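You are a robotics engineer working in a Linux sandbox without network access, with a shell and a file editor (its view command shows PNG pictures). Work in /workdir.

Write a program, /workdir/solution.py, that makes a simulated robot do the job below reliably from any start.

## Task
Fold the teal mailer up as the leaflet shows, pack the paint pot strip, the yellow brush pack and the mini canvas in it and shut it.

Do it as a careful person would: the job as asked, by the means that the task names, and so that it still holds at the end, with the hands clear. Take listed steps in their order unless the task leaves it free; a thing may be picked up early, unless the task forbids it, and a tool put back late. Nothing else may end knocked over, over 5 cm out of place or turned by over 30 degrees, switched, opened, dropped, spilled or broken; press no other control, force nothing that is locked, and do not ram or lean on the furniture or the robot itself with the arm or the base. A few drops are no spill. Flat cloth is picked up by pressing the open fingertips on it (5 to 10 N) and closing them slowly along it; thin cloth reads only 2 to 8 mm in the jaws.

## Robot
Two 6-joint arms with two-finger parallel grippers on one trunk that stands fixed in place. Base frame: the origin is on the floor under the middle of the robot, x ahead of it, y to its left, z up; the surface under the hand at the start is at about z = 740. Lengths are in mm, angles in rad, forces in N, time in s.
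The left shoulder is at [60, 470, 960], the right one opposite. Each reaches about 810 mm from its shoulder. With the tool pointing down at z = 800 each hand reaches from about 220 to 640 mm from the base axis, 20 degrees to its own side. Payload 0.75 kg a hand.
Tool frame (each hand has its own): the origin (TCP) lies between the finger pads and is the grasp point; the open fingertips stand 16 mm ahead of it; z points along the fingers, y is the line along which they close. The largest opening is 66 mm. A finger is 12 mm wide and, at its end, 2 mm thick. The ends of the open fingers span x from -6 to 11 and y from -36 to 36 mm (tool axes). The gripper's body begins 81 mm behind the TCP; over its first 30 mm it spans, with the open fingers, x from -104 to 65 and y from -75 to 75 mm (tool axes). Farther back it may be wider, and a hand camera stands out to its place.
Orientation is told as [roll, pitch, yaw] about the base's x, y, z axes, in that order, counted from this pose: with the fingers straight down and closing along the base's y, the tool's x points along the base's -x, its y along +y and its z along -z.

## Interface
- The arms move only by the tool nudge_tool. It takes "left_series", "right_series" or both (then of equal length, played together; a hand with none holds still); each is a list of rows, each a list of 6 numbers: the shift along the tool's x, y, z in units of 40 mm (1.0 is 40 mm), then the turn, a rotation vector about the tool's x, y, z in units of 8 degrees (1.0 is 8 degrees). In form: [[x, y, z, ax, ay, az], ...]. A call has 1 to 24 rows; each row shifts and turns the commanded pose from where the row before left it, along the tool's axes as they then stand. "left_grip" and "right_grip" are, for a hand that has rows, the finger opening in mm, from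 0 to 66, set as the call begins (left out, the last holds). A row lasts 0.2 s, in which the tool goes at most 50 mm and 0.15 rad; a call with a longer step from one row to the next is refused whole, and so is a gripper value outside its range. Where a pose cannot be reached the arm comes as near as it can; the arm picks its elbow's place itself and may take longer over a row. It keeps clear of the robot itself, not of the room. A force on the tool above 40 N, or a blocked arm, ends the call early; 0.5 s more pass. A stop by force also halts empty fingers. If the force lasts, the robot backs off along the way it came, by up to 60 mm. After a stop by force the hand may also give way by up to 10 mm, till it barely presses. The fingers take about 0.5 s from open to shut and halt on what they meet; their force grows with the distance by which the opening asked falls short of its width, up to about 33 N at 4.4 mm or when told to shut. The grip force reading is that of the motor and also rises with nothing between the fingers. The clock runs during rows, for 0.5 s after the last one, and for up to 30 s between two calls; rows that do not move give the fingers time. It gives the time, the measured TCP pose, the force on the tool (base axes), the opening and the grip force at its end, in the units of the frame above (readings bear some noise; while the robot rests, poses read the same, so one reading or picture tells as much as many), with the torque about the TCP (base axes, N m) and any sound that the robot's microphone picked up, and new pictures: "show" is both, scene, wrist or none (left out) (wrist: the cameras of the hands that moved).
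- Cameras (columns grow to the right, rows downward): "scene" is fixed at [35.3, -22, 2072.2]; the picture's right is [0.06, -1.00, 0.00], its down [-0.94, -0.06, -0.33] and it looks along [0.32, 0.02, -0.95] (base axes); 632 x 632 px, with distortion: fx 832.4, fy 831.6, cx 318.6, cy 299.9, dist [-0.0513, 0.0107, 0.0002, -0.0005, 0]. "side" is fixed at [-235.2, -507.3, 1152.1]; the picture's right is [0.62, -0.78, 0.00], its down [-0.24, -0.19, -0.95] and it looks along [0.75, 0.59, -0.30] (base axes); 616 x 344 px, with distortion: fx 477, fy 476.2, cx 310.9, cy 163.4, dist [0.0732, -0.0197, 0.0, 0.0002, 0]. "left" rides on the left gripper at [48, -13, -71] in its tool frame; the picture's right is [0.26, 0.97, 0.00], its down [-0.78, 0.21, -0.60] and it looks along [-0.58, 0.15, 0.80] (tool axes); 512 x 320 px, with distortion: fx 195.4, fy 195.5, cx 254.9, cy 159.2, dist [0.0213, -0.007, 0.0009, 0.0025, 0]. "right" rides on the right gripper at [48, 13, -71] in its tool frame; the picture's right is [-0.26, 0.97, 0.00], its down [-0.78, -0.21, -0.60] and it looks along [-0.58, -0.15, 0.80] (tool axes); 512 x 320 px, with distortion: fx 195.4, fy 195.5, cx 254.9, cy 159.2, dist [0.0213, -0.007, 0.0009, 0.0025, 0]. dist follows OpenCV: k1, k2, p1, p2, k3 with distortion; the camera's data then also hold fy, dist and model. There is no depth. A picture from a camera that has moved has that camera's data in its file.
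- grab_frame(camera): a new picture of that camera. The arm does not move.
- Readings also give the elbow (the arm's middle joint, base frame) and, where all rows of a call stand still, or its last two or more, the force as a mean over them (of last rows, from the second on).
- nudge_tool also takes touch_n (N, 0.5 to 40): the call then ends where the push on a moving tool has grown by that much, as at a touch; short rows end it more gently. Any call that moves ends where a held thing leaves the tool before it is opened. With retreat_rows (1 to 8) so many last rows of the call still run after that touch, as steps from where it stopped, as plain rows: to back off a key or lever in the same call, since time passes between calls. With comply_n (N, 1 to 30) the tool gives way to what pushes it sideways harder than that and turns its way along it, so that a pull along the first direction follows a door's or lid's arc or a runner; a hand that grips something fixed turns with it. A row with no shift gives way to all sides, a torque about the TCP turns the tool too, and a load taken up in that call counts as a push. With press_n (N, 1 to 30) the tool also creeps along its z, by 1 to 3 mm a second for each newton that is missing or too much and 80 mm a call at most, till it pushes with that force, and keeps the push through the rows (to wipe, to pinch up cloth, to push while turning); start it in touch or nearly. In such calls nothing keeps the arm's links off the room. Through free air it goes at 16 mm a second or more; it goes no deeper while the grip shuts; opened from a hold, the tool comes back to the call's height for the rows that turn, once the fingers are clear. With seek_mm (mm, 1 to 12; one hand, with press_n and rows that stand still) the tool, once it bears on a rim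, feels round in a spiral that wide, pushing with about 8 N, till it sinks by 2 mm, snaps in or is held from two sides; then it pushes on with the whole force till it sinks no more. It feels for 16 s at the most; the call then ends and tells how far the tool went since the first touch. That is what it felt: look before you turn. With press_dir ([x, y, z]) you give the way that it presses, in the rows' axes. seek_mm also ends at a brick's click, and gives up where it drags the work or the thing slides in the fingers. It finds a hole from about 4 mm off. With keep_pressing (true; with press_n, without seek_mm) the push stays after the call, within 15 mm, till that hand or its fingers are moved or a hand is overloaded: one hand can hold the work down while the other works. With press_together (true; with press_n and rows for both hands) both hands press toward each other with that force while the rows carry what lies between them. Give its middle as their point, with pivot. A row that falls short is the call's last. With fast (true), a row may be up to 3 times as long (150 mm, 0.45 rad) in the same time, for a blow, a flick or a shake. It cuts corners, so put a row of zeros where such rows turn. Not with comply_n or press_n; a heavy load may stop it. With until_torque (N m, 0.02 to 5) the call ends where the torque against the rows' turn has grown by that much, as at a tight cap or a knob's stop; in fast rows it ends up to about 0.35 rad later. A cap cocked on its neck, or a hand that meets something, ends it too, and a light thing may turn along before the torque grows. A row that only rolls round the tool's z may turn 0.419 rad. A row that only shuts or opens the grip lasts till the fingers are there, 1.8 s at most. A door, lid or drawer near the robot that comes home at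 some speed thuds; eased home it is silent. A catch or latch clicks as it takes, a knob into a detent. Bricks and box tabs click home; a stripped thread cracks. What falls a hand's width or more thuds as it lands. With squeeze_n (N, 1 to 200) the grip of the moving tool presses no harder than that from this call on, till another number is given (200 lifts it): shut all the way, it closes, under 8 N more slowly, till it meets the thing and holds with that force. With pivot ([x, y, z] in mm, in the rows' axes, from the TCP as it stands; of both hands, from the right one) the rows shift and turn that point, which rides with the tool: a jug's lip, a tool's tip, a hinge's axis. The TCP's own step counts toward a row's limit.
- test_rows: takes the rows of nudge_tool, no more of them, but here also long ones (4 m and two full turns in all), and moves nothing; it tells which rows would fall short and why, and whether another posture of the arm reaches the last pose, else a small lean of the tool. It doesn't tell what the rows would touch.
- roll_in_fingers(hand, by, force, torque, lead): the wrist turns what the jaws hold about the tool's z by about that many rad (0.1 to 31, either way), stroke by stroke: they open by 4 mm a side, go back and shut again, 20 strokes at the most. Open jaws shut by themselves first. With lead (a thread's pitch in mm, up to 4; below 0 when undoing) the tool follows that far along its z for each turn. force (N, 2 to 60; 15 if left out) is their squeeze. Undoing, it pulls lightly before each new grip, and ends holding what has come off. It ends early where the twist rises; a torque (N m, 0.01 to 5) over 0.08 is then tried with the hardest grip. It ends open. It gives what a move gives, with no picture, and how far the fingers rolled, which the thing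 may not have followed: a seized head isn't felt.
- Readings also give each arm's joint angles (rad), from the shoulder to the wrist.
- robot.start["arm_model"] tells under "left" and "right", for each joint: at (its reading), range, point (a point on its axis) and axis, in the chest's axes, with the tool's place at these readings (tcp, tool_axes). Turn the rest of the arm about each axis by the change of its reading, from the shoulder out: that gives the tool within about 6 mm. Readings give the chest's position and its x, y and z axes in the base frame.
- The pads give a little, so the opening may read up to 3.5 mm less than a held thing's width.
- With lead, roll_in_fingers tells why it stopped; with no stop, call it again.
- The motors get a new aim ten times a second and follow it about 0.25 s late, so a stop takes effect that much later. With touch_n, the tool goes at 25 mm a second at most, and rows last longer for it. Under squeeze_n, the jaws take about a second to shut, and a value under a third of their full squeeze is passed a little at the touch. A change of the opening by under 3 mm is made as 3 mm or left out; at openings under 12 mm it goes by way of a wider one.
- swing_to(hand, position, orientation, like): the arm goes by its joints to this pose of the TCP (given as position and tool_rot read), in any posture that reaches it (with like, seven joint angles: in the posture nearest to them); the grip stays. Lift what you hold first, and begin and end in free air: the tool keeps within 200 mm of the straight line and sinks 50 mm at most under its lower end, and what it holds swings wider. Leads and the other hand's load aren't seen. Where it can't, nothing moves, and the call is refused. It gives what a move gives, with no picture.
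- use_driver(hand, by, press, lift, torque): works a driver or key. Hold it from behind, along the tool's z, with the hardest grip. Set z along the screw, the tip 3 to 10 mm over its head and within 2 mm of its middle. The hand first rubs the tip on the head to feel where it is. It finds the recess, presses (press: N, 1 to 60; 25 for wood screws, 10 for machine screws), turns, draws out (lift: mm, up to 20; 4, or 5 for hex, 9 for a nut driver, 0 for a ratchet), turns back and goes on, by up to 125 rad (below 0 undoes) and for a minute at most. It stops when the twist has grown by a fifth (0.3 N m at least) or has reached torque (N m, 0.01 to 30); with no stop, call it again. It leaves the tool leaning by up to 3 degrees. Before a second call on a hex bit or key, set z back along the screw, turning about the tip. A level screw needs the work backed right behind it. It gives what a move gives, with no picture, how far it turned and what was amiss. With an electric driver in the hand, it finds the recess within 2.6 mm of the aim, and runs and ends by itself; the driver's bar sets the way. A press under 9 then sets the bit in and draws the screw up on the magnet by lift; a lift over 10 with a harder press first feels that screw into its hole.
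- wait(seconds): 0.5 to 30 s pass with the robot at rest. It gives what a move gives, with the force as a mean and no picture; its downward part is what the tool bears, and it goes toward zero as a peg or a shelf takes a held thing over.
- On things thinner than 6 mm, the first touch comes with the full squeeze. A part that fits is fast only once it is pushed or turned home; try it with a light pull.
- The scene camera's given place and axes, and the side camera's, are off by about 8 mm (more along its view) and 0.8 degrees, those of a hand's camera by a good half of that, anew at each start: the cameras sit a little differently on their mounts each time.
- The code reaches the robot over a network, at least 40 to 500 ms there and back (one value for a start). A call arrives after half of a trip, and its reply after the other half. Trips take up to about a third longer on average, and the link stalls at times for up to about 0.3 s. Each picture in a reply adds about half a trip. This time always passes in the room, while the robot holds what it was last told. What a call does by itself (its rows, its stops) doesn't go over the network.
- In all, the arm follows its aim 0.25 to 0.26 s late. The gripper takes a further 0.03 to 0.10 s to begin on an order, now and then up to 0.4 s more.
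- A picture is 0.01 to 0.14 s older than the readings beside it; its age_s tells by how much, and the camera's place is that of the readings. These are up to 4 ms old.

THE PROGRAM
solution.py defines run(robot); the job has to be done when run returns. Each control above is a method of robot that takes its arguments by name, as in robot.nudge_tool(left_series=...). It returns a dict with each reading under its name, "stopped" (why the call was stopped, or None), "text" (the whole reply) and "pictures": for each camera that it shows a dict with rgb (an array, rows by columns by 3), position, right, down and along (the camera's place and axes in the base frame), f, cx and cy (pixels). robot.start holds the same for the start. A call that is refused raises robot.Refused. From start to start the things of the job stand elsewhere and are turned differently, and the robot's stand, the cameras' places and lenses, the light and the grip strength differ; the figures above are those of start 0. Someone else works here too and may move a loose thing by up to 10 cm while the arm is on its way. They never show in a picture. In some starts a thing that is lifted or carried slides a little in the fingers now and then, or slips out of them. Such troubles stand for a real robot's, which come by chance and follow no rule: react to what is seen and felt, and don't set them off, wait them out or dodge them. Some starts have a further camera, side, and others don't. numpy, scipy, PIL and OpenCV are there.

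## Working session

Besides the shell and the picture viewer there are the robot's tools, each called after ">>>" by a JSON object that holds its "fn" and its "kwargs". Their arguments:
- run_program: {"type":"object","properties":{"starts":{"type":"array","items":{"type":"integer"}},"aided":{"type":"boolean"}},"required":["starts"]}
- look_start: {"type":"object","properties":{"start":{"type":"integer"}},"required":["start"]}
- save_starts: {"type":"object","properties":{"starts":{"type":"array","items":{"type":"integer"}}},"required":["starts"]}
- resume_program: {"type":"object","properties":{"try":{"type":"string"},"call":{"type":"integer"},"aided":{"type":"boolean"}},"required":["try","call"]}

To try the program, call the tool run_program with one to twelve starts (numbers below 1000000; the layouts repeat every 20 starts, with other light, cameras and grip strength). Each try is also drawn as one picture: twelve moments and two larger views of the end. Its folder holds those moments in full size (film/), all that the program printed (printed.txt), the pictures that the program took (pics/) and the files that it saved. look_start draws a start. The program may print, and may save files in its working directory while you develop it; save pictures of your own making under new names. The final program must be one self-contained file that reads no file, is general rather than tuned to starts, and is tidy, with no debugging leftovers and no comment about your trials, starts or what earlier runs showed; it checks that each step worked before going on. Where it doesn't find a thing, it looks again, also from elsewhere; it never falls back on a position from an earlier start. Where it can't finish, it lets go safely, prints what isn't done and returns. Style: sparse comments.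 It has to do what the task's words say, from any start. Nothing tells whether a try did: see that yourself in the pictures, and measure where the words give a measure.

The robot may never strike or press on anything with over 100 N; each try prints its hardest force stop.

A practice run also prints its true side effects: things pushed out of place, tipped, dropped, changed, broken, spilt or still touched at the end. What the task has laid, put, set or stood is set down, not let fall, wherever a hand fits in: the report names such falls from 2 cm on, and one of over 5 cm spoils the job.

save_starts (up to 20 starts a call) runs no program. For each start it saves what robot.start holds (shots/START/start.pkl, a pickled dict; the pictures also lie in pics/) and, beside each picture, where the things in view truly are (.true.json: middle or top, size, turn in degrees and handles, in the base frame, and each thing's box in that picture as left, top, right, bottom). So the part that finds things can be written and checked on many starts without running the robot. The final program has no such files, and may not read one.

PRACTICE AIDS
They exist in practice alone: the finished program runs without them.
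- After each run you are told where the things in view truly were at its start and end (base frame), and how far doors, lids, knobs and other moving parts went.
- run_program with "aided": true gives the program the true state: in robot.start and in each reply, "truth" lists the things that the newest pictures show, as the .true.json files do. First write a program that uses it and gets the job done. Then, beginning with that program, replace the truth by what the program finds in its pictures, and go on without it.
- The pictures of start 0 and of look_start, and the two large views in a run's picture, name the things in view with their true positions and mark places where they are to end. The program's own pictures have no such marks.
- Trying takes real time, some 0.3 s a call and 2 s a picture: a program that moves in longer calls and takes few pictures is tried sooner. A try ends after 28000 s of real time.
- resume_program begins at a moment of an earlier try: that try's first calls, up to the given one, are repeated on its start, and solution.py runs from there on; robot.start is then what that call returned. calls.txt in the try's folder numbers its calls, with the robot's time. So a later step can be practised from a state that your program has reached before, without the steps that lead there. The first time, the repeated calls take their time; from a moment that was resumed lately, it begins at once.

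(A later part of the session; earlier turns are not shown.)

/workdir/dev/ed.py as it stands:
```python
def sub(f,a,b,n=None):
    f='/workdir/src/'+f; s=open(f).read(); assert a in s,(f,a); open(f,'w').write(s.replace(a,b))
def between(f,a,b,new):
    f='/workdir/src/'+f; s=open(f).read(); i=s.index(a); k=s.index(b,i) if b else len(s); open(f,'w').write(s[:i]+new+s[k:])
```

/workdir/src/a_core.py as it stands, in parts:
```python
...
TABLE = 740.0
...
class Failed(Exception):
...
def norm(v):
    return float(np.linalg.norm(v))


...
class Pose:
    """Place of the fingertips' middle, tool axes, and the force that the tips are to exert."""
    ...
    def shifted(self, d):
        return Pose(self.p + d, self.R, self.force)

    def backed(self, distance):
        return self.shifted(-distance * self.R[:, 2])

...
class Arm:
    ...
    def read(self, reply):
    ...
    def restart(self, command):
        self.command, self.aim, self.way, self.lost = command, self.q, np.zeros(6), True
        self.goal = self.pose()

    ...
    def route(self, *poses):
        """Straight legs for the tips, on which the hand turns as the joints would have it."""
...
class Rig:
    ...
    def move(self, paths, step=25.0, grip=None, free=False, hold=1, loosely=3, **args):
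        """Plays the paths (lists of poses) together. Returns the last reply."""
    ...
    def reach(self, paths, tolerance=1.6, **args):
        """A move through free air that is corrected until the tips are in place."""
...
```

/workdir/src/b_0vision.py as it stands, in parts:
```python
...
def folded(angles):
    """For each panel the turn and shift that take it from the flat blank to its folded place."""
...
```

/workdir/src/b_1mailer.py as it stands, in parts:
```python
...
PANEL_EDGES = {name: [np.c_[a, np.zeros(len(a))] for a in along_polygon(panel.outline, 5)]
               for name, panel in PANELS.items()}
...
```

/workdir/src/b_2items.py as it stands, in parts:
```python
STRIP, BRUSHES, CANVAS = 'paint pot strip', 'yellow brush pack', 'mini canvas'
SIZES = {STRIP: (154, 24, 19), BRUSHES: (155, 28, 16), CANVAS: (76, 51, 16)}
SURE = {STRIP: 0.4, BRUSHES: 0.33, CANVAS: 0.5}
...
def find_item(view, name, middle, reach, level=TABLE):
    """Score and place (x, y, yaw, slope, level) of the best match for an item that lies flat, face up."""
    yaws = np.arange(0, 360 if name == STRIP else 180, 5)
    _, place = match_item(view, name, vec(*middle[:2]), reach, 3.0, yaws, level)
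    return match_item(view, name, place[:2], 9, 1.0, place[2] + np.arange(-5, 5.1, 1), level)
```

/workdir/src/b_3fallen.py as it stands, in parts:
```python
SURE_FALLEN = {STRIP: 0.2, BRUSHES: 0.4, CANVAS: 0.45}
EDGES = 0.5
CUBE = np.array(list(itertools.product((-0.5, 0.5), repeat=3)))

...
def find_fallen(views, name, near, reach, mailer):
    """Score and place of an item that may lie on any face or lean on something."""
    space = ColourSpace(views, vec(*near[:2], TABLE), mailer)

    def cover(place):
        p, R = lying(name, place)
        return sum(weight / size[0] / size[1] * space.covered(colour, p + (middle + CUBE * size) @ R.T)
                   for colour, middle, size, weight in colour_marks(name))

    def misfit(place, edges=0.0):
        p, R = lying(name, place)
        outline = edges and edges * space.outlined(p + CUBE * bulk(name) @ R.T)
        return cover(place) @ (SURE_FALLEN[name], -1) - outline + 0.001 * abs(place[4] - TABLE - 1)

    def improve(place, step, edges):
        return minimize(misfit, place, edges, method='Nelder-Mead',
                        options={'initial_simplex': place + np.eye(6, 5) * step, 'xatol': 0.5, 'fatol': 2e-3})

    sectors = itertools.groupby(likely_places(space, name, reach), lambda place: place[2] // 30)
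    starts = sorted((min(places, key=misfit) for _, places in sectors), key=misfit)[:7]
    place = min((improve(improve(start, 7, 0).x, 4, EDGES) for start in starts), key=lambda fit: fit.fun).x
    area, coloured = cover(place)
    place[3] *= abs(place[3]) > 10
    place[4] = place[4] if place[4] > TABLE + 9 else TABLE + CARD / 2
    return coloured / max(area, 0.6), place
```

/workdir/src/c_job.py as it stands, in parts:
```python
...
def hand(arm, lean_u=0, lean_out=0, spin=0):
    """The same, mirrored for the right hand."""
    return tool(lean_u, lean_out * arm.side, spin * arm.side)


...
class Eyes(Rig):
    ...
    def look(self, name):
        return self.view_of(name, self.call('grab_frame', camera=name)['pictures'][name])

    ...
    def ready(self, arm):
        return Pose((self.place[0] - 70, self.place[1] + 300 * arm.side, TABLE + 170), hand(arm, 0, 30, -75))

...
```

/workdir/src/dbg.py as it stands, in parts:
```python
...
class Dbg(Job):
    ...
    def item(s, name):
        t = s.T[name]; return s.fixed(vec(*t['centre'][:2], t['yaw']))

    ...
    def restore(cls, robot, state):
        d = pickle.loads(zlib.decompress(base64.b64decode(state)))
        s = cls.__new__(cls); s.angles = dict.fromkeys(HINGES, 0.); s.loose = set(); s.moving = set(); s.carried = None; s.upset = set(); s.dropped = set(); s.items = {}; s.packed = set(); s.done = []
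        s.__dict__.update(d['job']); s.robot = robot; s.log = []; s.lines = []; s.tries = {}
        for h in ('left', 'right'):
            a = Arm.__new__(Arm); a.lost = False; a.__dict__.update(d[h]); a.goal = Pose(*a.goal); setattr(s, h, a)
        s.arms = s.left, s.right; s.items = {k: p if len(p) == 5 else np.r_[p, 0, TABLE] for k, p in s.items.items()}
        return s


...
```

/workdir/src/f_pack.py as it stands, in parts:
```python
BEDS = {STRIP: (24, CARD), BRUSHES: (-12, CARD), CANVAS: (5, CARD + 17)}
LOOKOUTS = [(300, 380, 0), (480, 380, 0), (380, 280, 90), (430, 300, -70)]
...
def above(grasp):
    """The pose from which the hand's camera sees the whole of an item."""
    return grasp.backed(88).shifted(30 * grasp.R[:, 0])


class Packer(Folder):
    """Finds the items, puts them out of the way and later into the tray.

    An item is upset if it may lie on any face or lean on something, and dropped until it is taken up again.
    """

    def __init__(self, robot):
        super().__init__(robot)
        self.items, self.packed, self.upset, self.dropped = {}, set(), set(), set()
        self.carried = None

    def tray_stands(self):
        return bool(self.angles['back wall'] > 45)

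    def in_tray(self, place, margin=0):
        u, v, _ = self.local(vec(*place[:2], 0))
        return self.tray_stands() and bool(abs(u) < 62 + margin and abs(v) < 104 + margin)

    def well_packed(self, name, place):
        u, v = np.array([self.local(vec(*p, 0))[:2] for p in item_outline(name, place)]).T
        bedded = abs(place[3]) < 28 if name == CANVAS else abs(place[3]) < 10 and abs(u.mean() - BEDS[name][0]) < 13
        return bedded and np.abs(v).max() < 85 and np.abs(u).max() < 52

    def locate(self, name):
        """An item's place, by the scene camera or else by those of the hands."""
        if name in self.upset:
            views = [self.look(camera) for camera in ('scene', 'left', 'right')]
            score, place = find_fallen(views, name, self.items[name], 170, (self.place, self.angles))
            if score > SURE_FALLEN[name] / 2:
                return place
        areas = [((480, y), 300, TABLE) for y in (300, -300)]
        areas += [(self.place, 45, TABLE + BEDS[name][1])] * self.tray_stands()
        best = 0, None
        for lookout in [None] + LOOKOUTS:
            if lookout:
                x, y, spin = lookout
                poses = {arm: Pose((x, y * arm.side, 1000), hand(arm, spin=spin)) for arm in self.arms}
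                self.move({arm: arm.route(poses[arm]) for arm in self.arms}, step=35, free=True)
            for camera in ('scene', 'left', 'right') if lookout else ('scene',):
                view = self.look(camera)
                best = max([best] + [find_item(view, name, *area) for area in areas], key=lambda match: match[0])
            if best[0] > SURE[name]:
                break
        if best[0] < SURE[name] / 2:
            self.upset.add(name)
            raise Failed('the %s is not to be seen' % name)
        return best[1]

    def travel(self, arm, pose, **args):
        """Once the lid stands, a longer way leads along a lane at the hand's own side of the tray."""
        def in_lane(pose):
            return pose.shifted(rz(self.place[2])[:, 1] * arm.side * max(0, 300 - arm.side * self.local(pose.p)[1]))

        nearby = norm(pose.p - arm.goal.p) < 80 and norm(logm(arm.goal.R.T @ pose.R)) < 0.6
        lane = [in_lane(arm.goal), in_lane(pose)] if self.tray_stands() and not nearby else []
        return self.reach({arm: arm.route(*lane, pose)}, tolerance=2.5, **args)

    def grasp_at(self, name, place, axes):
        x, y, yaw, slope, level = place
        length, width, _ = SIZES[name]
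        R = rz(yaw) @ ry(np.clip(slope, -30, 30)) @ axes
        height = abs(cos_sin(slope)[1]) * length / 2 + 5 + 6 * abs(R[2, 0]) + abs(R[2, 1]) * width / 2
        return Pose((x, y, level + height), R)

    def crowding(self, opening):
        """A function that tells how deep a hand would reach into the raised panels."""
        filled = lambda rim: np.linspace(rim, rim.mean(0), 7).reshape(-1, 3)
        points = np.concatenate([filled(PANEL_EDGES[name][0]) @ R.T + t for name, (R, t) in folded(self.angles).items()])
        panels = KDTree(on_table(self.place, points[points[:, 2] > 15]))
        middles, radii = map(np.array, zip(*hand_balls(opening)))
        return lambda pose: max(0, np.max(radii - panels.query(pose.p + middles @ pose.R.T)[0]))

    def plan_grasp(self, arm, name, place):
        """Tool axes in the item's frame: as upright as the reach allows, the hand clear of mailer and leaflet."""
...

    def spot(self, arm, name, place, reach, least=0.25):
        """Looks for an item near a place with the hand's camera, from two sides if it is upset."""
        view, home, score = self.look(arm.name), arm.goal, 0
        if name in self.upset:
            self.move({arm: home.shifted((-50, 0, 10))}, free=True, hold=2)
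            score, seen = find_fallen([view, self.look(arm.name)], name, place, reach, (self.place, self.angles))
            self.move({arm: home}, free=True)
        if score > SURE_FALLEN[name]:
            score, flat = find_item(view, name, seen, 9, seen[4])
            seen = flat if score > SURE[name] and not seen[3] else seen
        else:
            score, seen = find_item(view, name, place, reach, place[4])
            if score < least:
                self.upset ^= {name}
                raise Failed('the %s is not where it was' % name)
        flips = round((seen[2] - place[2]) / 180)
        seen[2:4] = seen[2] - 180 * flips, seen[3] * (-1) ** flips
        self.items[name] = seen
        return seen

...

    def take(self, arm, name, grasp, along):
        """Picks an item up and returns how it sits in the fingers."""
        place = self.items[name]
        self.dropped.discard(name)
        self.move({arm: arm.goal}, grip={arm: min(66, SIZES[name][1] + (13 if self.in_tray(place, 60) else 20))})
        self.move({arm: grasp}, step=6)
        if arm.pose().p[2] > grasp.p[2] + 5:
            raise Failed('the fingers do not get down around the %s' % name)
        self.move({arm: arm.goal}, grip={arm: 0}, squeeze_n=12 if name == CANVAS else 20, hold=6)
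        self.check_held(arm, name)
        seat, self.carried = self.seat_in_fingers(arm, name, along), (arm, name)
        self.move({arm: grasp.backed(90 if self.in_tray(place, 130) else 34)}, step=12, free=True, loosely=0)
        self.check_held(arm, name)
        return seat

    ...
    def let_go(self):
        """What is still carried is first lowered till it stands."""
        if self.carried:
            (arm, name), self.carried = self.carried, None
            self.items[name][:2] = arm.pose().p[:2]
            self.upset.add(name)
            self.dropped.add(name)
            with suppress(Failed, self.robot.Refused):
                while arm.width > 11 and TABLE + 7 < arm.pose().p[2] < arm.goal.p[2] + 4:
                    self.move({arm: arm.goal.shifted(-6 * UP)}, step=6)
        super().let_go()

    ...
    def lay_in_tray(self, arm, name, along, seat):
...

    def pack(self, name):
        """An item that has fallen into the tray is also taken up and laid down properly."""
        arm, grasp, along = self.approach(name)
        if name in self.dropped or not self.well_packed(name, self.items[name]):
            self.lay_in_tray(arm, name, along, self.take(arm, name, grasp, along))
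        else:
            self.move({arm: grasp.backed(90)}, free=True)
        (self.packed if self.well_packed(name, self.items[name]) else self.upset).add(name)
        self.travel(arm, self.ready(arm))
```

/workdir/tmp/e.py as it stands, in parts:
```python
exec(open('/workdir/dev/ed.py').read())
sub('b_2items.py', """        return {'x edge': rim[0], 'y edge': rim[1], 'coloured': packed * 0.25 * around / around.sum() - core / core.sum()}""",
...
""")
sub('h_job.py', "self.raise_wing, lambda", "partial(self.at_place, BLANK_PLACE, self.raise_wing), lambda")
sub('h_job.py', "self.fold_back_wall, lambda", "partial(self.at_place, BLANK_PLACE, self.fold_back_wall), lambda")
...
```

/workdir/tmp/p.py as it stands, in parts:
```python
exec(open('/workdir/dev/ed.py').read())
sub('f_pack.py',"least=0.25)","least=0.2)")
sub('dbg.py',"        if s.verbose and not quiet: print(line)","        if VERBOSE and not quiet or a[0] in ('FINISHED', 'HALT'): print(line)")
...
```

```bash
cd /workdir; python3 - <<'E'
exec(open('dev/ed.py').read())
f='f_pack.py'
sub(f,"and dropped until it is taken up again.","and lost until a hand's camera finds it again.")
sub(f,"self.upset, self.dropped = ","self.upset, self.lost = ")
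sub(f,"        self.dropped.discard(name)\n","")
sub(f,"self.dropped.add(name)","self.lost.add(name)")
sub('h_job.py',"self.dropped","self.lost")
sub('dbg.py',"s.dropped = set()","s.lost = set()")
between(f,"    def locate(self","    def travel",'''    def locate(self, name):
        """An item's place, by the scene camera or else by those of the hands."""
        def trust(match):
            strayed = name in self.items and norm((match[1] - self.items[name])[:2]) > 250
            return match[0] / 2 if strayed and match[0] < SURE[name] else match[0]

        if name in self.upset:
            views = [self.look(camera) for camera in ('scene', 'left', 'right')]
            score, place = find_fallen(views, name, self.items[name], 170, (self.place, self.angles))
            if score > SURE_FALLEN[name] / 2:
                return place
        areas = [((480, y), 300, TABLE) for y in (300, -300)]
        areas += [(self.place, 45, TABLE + BEDS[name][1])] * self.tray_stands()
        matches = []
        for lookout in [None] + LOOKOUTS:
            if lookout:
                x, y, spin = lookout
                poses = {arm: Pose((x, y * arm.side, 1000), hand(arm, spin=spin)) for arm in self.arms}
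                self.move({arm: arm.route(poses[arm]) for arm in self.arms}, step=35, free=True)
            for camera in ('scene', 'left', 'right') if lookout else ('scene',):
                view = self.look(camera)
                matches += [find_item(view, name, *area) for area in areas]
            best = max(matches, key=trust)
            if best[0] > SURE[name]:
                break
        if trust(best) < SURE[name] / 2:
            self.upset.add(name)
            raise Failed('the %s is not to be seen' % name)
        return best[1]

''')
between(f,"    def spot(self","    def take(",'''    def spot(self, arm, name, place, reach, least=0.25, overview=()):
        """Looks for an item near a place with the hand's camera, from two sides if it is upset."""
        view, home, score = self.look(arm.name), arm.goal, 0
        if name in self.upset:
            self.move({arm: home.shifted((-50, 0, 10))}, free=True, hold=2)
            views = [view, self.look(arm.name), *overview]
            score, seen = find_fallen(views, name, place, reach, (self.place, self.angles))
            self.move({arm: home}, free=True)
        if score > SURE_FALLEN[name]:
            score, flat = find_item(view, name, seen, 9, seen[4])
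            seen = flat if score > SURE[name] and not seen[3] else seen
        else:
            score, seen = find_item(view, name, place, reach, place[4])
            if score < least:
                self.upset ^= {name}
                self.lost.add(name)
                raise Failed('the %s is not where it was' % name)
        flips = round((seen[2] - place[2]) / 180)
        seen[2:4] = seen[2] - 180 * flips, seen[3] * (-1) ** flips
        self.items[name] = seen
        self.lost.discard(name)
        return seen

    def approach(self, name):
        """Brings a hand just over an item. Returns the arm, the grasp and its lean along the item."""
        overview = [self.look('scene')] if name in self.upset else []
        place = self.locate(name)
        bedded = self.in_tray(place) and not place[3]
        arm = self.left if (name == STRIP if bedded else place[1] > self.place[1]) else self.right
        width, height = SIZES[name][1:]
        for _ in range(4):
            axes, along = self.plan_grasp(arm, name, place)
            self.travel(arm, above(self.grasp_at(name, place, axes)), grip={arm: 66})
            before, place = place, self.spot(arm, name, place, 132, overview=overview)
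            if norm(place - before) > 20:
                continue
            grasp = self.grasp_at(name, place, axes)
            opening = min(66, width + 22) if self.in_tray(place, 60) else 66
            self.reach({arm: grasp.backed(height + 12)}, grip={arm: opening})
            before, place = place, place if name in self.upset else self.spot(arm, name, place, 132, least=0.12)
            if norm(place - before) < 12:
                return arm, grasp, along
            self.move({arm: above(grasp)}, free=True)
        raise Failed('the %s does not lie still' % name)

''')
between(f,"    def pack(self",None,'''    def pack(self, name):
        """An item that has slipped into its bed is left there."""
        arm, grasp, along = self.approach(name)
        if self.well_packed(name, self.items[name]):
            self.move({arm: grasp.backed(90)}, free=True)
        else:
            self.lay_in_tray(arm, name, along, self.take(arm, name, grasp, along))
        (self.packed if self.well_packed(name, self.items[name]) else self.upset).add(name)
        self.travel(arm, self.ready(arm))
''')
sub(f,'''        points = np.concatenate([filled(PANEL_EDGES[name][0]) @ R.T + t for name, (R, t) in folded(self.angles).items()])
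''','''        frames = folded(self.angles)
        points = np.concatenate([filled(PANEL_EDGES[name][0]) @ R.T + t for name, (R, t) in frames.items()])
''')
sub('b_3fallen.py',"EDGES = 0.5\n","")
sub('b_3fallen.py',"4, EDGES)","4, 0.5)")
E
diff <(cat old/src_086/f_pack.py) src/f_pack.py | head -300; sed -n 1,200p src/g_lid.py
```

```text
29c29,32
<     """Finds the items, puts them out of the way and later into the tray."""
---
>     """Finds the items, puts them out of the way and later into the tray.
> 
>     An item is upset if it may lie on any face or lean on something, and lost until a hand's camera finds it again.
>     """
33c36,40
<         self.items, self.packed, self.carrier = {}, set(), None
---
>         self.items, self.packed, self.upset, self.lost = {}, set(), set(), set()
>         self.carried = None
> 
>     def tray_stands(self):
>         return bool(self.angles['back wall'] > 45)
35c42
<     def in_tray(self, place):
---
>     def in_tray(self, place, margin=0):
37c44
<         return bool(self.angles['back wall'] > 45 and abs(u) < 62 and abs(v) < 104)
---
>         return self.tray_stands() and bool(abs(u) < 62 + margin and abs(v) < 104 + margin)
41c48,49
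<         return np.abs(v).max() < 85 and np.abs(u).max() < 52 and (name == CANVAS or abs(u.mean() - BEDS[name][0]) < 13)
---
>         bedded = abs(place[3]) < 28 if name == CANVAS else abs(place[3]) < 10 and abs(u.mean() - BEDS[name][0]) < 13
>         return bedded and np.abs(v).max() < 85 and np.abs(u).max() < 52
44c52,61
<         """An item's place (x, y, yaw), by the scene camera or else by those of the hands."""
---
>         """An item's place, by the scene camera or else by those of the hands."""
>         def trust(match):
>             strayed = name in self.items and norm((match[1] - self.items[name])[:2]) > 250
>             return match[0] / 2 if strayed and match[0] < SURE[name] else match[0]
> 
>         if name in self.upset:
>             views = [self.look(camera) for camera in ('scene', 'left', 'right')]
>             score, place = find_fallen(views, name, self.items[name], 170, (self.place, self.angles))
>             if score > SURE_FALLEN[name] / 2:
>                 return place
46,47c63,64
<         areas += [(self.place, 45, TABLE + BEDS[name][1])] * self.in_tray(self.place)
<         best = 0, None
---
>         areas += [(self.place, 45, TABLE + BEDS[name][1])] * self.tray_stands()
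>         matches = []
55c72,73
<                 best = max([best] + [find_item(view, name, *area) for area in areas], key=lambda match: match[0])
---
>                 matches += [find_item(view, name, *area) for area in areas]
>             best = max(matches, key=trust)
58c76,77
<         if best[0] < SURE[name] / 2:
---
>         if trust(best) < SURE[name] / 2:
>             self.upset.add(name)
63c82
<         """Once the lid stands, the way leads along a lane at the hand's own side of the tray."""
---
>         """Once the lid stands, a longer way leads along a lane at the hand's own side of the tray."""
65,66c84
<             short = max(0, 300 - arm.side * self.local(pose.p)[1]) * (self.angles['back wall'] > 45)
<             return pose.shifted(rz(self.place[2])[:, 1] * arm.side * short)
---
>             return pose.shifted(rz(self.place[2])[:, 1] * arm.side * max(0, 300 - arm.side * self.local(pose.p)[1]))
68c86,88
<         return self.reach({arm: arm.route(in_lane(arm.goal), in_lane(pose), pose)}, tolerance=2.5, **args)
---
>         nearby = norm(pose.p - arm.goal.p) < 80 and norm(logm(arm.goal.R.T @ pose.R)) < 0.6
>         lane = [in_lane(arm.goal), in_lane(pose)] if self.tray_stands() and not nearby else []
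>         return self.reach({arm: arm.route(*lane, pose)}, tolerance=2.5, **args)
71,74c91,104
<         R = rz(place[2]) @ axes
<         level = BEDS[name][1] if self.in_tray(place) else 0
<         height = 5 + 6 * abs(R[2, 0]) + abs(R[2, 1]) * SIZES[name][1] / 2
<         return Pose((*place[:2], TABLE + level + height), R)
---
>         x, y, yaw, slope, level = place
>         length, width, _ = SIZES[name]
>         R = rz(yaw) @ ry(np.clip(slope, -30, 30)) @ axes
>         height = abs(cos_sin(slope)[1]) * length / 2 + 5 + 6 * abs(R[2, 0]) + abs(R[2, 1]) * width / 2
>         return Pose((x, y, level + height), R)
> 
>     def crowding(self, opening):
>         """A function that tells how deep a hand would reach into the raised panels."""
>         filled = lambda rim: np.linspace(rim, rim.mean(0), 7).reshape(-1, 3)
>         frames = folded(self.angles)
>         points = np.concatenate([filled(PANEL_EDGES[name][0]) @ R.T + t for name, (R, t) in frames.items()])
>         panels = KDTree(on_table(self.place, points[points[:, 2] > 15]))
>         middles, radii = map(np.array, zip(*hand_balls(opening)))
>         return lambda pose: max(0, np.max(radii - panels.query(pose.p + middles @ pose.R.T)[0]))
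77,83c107,109
<         """Tool axes in the item's frame: as upright as the reach allows, the hand's body away from the leaflet."""
<         if self.in_tray(place):
<             spin = (place[2] - self.place[2] + 90 * arm.side + 90) % 180 - 90 - 90 * arm.side
<             R = rz(self.place[2]) @ tool(lean_in_tray(self.local(vec(*place[:2], 0))[0]), 0, spin)
<             return rz(-place[2]) @ R, 0
<         options = []
<         for flip, along, across in itertools.product((0, 180), range(-36, 37, 4), range(-18, 19, 3)):
---
>         """Tool axes in the item's frame: as upright as the reach allows, the hand clear of mailer and leaflet."""
>         crowding, options = self.crowding(SIZES[name][1] + 13), []
>         for flip, along, across in itertools.product((0, 180), range(-36, 37, 4), range(-33, 34, 3)):
87,88c113,115
<             options.append((abs(along) + 4 * abs(across) + 0.3 * max(0, farthest - 600) + 3 * grasp.R[1, 0] * -arm.side,
<                             len(options), axes, along, grasp))
---
>             cost = abs(along) + 4 * abs(across) + 0.3 * max(0, farthest - 600) + 3 * grasp.R[1, 0] * -arm.side
>             cost += 8 * max(crowding(grasp), crowding(above(grasp)))
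>             options.append((cost, len(options), axes, along, grasp))
94,100c121,141
<     def spot(self, arm, name, place, reach, least=0.25):
<         """Looks for an item near a place with the hand's camera."""
<         level = TABLE + (BEDS[name][1] if self.in_tray(place) else 0)
<         score, seen = find_item(self.look(arm.name), name, place, reach, level)
<         if score < least:
<             raise Failed('the %s is not where it was' % name)
<         seen[2] = place[2] + (seen[2] - place[2] + 90) % 180 - 90
---
>     def spot(self, arm, name, place, reach, least=0.25, overview=()):
>         """Looks for an item near a place with the hand's camera, from two sides if it is upset."""
>         view, home, score = self.look(arm.name), arm.goal, 0
>         if name in self.upset:
>             self.move({arm: home.shifted((-50, 0, 10))}, free=True, hold=2)
>             views = [view, self.look(arm.name), *overview]
>             score, seen = find_fallen(views, name, place, reach, (self.place, self.angles))
>             self.move({arm: home}, free=True)
>         if score > SURE_FALLEN[name]:
>             score, flat = find_item(view, name, seen, 9, seen[4])
>             seen = flat if score > SURE[name] and not seen[3] else seen
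>         else:
>             score, seen = find_item(view, name, place, reach, place[4])
>             if score < least:
>                 self.upset ^= {name}
>                 self.lost.add(name)
>                 raise Failed('the %s is not where it was' % name)
>         flips = round((seen[2] - place[2]) / 180)
>         seen[2:4] = seen[2] - 180 * flips, seen[3] * (-1) ** flips
>         self.items[name] = seen
>         self.lost.discard(name)
103,105c144,149
<     def take(self, name, place):
<         """Picks an item up. Returns the arm, its lean along the item, and how the item sits in the fingers."""
<         arm = self.left if (name == STRIP if self.in_tray(place) else place[1] > self.place[1]) else self.right
---
>     def approach(self, name):
>         """Brings a hand just over an item. Returns the arm, the grasp and its lean along the item."""
>         overview = [self.look('scene')] if name in self.upset else []
>         place = self.locate(name)
>         bedded = self.in_tray(place) and not place[3]
>         arm = self.left if (name == STRIP if bedded else place[1] > self.place[1]) else self.right
110c154
<             before, place = place, self.spot(arm, name, place, 132)
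---
>             before, place = place, self.spot(arm, name, place, 132, overview=overview)
114,115c158,160
<             self.reach({arm: grasp.backed(height + 12)}, grip={arm: min(66, width + 22 if self.in_tray(place) else 66)})
<             before, place = place, self.spot(arm, name, place, 132, least=0.12)
---
>             opening = min(66, width + 22) if self.in_tray(place, 60) else 66
>             self.reach({arm: grasp.backed(height + 12)}, grip={arm: opening})
>             before, place = place, place if name in self.upset else self.spot(arm, name, place, 132, least=0.12)
117c162
<                 break
---
>                 return arm, grasp, along
119,121c164,169
<         else:
<             raise Failed('the %s does not lie still' % name)
<         self.move({arm: arm.goal}, grip={arm: min(66, width + (13 if self.in_tray(place) else 20))})
---
>         raise Failed('the %s does not lie still' % name)
> 
>     def take(self, arm, name, grasp, along):
>         """Picks an item up and returns how it sits in the fingers."""
>         place = self.items[name]
>         self.move({arm: arm.goal}, grip={arm: min(66, SIZES[name][1] + (13 if self.in_tray(place, 60) else 20))})
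124c172
<             raise Failed('a finger has landed on the %s' % name)
---
>             raise Failed('the fingers do not get down around the %s' % name)
127,128c175,176
<         seat, self.carrier = self.seat_in_fingers(arm, name, along), arm
<         self.move({arm: grasp.backed(90 if self.in_tray(place) else 34)}, step=12, free=True, loosely=0)
---
>         seat, self.carried = self.seat_in_fingers(arm, name, along), (arm, name)
>         self.move({arm: grasp.backed(90 if self.in_tray(place, 130) else 34)}, step=12, free=True, loosely=0)
130c178
<         return arm, along, seat
---
>         return seat
133c181
<         if not -9 < arm.width - SIZES[name][1] < 4:
---
>         if not 11 < arm.width < SIZES[name][1] + 4:
146,149c194,201
<         arm, self.carrier = self.carrier, None
<         with suppress(Failed, self.robot.Refused):
<             while arm and arm.width > 12 and TABLE + 7 < arm.pose().p[2] < arm.goal.p[2] + 4:
<                 self.move({arm: arm.goal.shifted(-6 * UP)}, step=6)
---
>         if self.carried:
>             (arm, name), self.carried = self.carried, None
>             self.items[name][:2] = arm.pose().p[:2]
>             self.upset.add(name)
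>             self.lost.add(name)
>             with suppress(Failed, self.robot.Refused):
>                 while arm.width > 11 and TABLE + 7 < arm.pose().p[2] < arm.goal.p[2] + 4:
>                     self.move({arm: arm.goal.shifted(-6 * UP)}, step=6)
155c207
<         self.carrier = None
---
>         self.carried, self.items[name][:2] = None, pose.p[:2]
161,162c213,214
<         self.items[name] = self.locate(name)
<         arm, along, _ = self.take(name, self.items[name])
---
>         arm, grasp, along = self.approach(name)
>         self.take(arm, name, grasp, along)
164c216,217
<         spots = [vec(x, y * arm.side, yaw) for y in (450, 500) for x in range(290, 620, 15) for yaw in (0, 180)]
---
>         spots = [vec(x, y * arm.side, yaw, 0, TABLE)
>                  for y in (450, 500) for x in range(290, 620, 15) for yaw in (0, 180)]
175c228
<         self.items[name] = self.spot(arm, name, spot, 60)
---
>         self.spot(arm, name, spot, 60)
177,181c230
<     def pack(self, name):
<         place = self.locate(name)
<         if self.in_tray(place) and self.well_packed(name, place):
<             return self.packed.add(name)
<         arm, along, seat = self.take(name, place)
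---
>     def lay_in_tray(self, arm, name, along, seat):
184c233
<         bed = vec(*on_table(self.place, vec(u, 0, 0))[:2], self.place[2] + spin)
---
>         bed = vec(*on_table(self.place, vec(u, 0, 0))[:2], self.place[2] + spin, 0, TABLE + level)
194,196c243,252
<         with suppress(Failed):
<             if self.well_packed(name, self.spot(arm, name, bed, 60, least=0.2)):
<                 self.packed.add(name)
---
>         self.spot(arm, name, bed, 60, least=0.2)
> 
>     def pack(self, name):
>         """An item that has slipped into its bed is left there."""
>         arm, grasp, along = self.approach(name)
>         if self.well_packed(name, self.items[name]):
>             self.move({arm: grasp.backed(90)}, free=True)
>         else:
>             self.lay_in_tray(arm, name, along, self.take(arm, name, grasp, along))
>         (self.packed if self.well_packed(name, self.items[name]) else self.upset).add(name)


def on_lid(name, u, v, lid=0, flap=0):
    return on_panel(name, {'back wall': 90, 'lid': lid, name: lid if name == 'lid' else flap}, u, v)


class Closer(Packer):
    """Creases the lid's flaps and shuts it."""

    def crease_tuck_flap(self):
        arm = self.left

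        def path(t):
            p, M = on_lid('tuck flap', 262, 58, np.interp(t, [0, 40], [0, -4]), t)
            return p, M @ ry(90) @ hand(arm, 0, 66, 90), -4 * UP * np.clip(t / 30, 0, 1)

        self.move({arm: arm.route(self.at((-20, 220, 260), hand(arm, 0, 50, 60)))}, grip={arm: 44}, free=True)
        self.clasp(self.right, v=28, z=30, lean=8)
        begin = min(self.angles['tuck flap'], 50)
        start = self.at(*path(begin)).pushing()
        self.reach({arm: arm.route(start.backed(85))}, tolerance=3)
        self.reach({arm: start}, step=12)
        self.pinch(arm, 'the tuck flap')
        self.expect({'tuck flap': 64})
        self.sweep(arm, path, [begin, 55, 85, 115], most=0)
        self.pause(4)
        self.ease(arm, path, [115, 69])
        self.move({arm: arm.goal}, grip={arm: 30}, hold=2)
        self.move({arm: [arm.goal.backed(80), arm.goal.backed(130)]}, step=15, free=True)
        self.unclasp(self.right)

    def crease_wing(self, arm):
        name = arm.name + ' lid wing'

        def path(t):
            R = hand(arm, np.interp(t, [20, 100], [8, -15]), np.interp(t, [40, 100], [50, 58]), -90)
            give = np.interp(t, [-20, 0, 20, 65, 100, 140], [0, 3, 11, 10, 3, -4])
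            p, M = on_lid(name, 176, arm.side * np.interp(t, [20, 65], [132, 128]), give, max(t, 0))
            return p + touching(-M[:, 2], R) - vec(min(t, 0), 0, 0), R, np.zeros(3)

        self.clasp(self.other(arm), v=28, z=30, lean=8)
        start = self.at(*path(-20))
        self.reach({arm: arm.route(start.backed(50).shifted(30 * UP)) + [start]}, grip={arm: 0}, tolerance=3)
        self.expect({name: 93})
        self.sweep(arm, path, [-20, 10, 30, 50, 70, 100, 130, 150, 164], 3, most=6, step=6)
        self.pause(4)
        self.ease(arm, path, [164, 72], step=10)
        self.move({arm: arm.goal.backed(70)}, free=True)
        self.unclasp(self.other(arm))

    def lower_lid(self):
        """A fingertip on the lid's top edge leads it down, so that its crease takes a set."""
        arm = self.left

        def path(t):
            p, M = on_lid('lid', 240.2, -10, t)
            return (p + vec(np.interp(t, [0, 60], [-1, 5]), 0, 3), hand(arm, 0, np.interp(t, [0, 70], [45, 30]), 0),
                    -M[:, 0] * np.interp(t, [0, 15, 30, 50, 80], [13, 13, 6, 3, 0]))

        self.move({arm: arm.route(self.at((-70, 180, 240), hand(arm, 0, 20, -60)))}, grip={arm: 0}, free=True)
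        begin = self.angles['lid'] - 1
        p, R, force = path(begin)
        self.reach({arm: arm.route(self.at(p + vec(-10, 50, 45), R)) + [self.at(p + 16 * UP, R)]}, tolerance=2)
        self.move({arm: [self.at(p + 2 * UP, R, -3 * UP), self.at(p, R, force)]}, step=4)
        self.expect({'lid': 52})
        self.sweep(arm, path, [begin] + [t for t in (12, 26, 45, 65, 84) if t > begin + 4], 3, most=6, step=4)
        self.pause(5)
        self.ease(arm, path, [84, 42], step=8)
        self.move({arm: arm.goal.shifted(30 * UP)}, free=True)

    def tuck_in(self, v):
        """The left jaws take the lid's edge in their crook: one finger bends the flap in, the other leads the lid down.
        The right hand backs the tray."""
        left, right = self.arms
        R = hand(left, -38, 0, -90)
        half = 18 * jaw(R, UP)

        def crook(lid, inward):
            p, M = on_lid('lid', 240.2 - inward, v, lid)
            return p - M[:, 2] * CARD / 2 - half + 2 * M[:, 0] * (half @ M[:, 0])

        for lean in (45, 55, 62):
            behind = partial(self.at, R=hand(right, 10, lean, -90))
            if right.reaches(behind((84, v + 14, 42))):
                break
        clear = behind((84, v + 14, 42))
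        self.move({left: left.route(self.at((-90, 150, 190), hand(left, -30, 5, -90)))}, grip={left: 36}, free=True)
        self.reach({right: right.route(clear.backed(140)) + [clear]}, grip={right: 0}, tolerance=4)
        self.move({right: behind((72, v + 14, 42))}, step=4)
        p = crook(43, -24)
        self.reach({left: left.route(self.at(p + vec(-15, 0, 25), R)) + [self.at(p, R)]}, tolerance=3)
        extra, shift = np.zeros(3), np.zeros(3)
        for lid, inward, push, down in ((55, -3, 3, 1), (57, 9, 5, 1), (58, 15, 5.5, 1), (62, 16, 5.5, 2),
                                        (68, 15, 4.5, 3), (75, 10, 2.5, 4)):
            p, force = crook(lid, inward), vec(push, 0, -down) + extra
            self.move({left: self.at(p + shift, R, force),
                       right: behind((72, v + 14, 42), force=(-0.45 * force[0], 0, 0))}, step=5)
            shift[0] = self.tips(right)[0] - 72
            extra = np.clip(extra + (p + shift - self.tips(left)) * (0.16, 0.1, 0.2), -3, 3)
        self.move({right: [clear, clear.backed(140)]}, step=15)

    def shut_lid(self):
        arm, v = self.left, -25

        def on_top(lid, lean, opening, force):
            p, M = on_lid('lid', 208, v, lid)
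            R = hand(arm, lean, np.interp(lean, [-25, 7], [4, 16]), -90)
            return self.at(p - M[:, 2] * CARD / 2 - opening / 2 * jaw(R, vec(1, 0, 0)), R, -force * UP)

        if self.angles['lid'] < 63:
            self.tuck_in(v)
            self.move({arm: on_top(76, -25, 36, 3)}, step=4, hold=0)
        else:
            self.reach({arm: arm.route(on_top(58, -10, 48, 0).shifted(30 * UP))}, grip={arm: 48})
        self.expect({'lid': 89, 'tuck flap': 89})
        self.move({arm: [on_top(78, -10, 48, 3), on_top(81, 7, 48, 3), on_top(90, 7, 48, 6)]}, grip={arm: 48}, step=4)
        self.move({arm: on_top(90, 7, 48, 14)}, hold=18)
        self.move({arm: [on_top(88, 7, 48, 0), arm.goal.pushing().shifted(70 * UP)]}, step=8)
```

```bash
cd /workdir; dev/mk drop - 'DROPS = 2'
```

```text
(no output)
```

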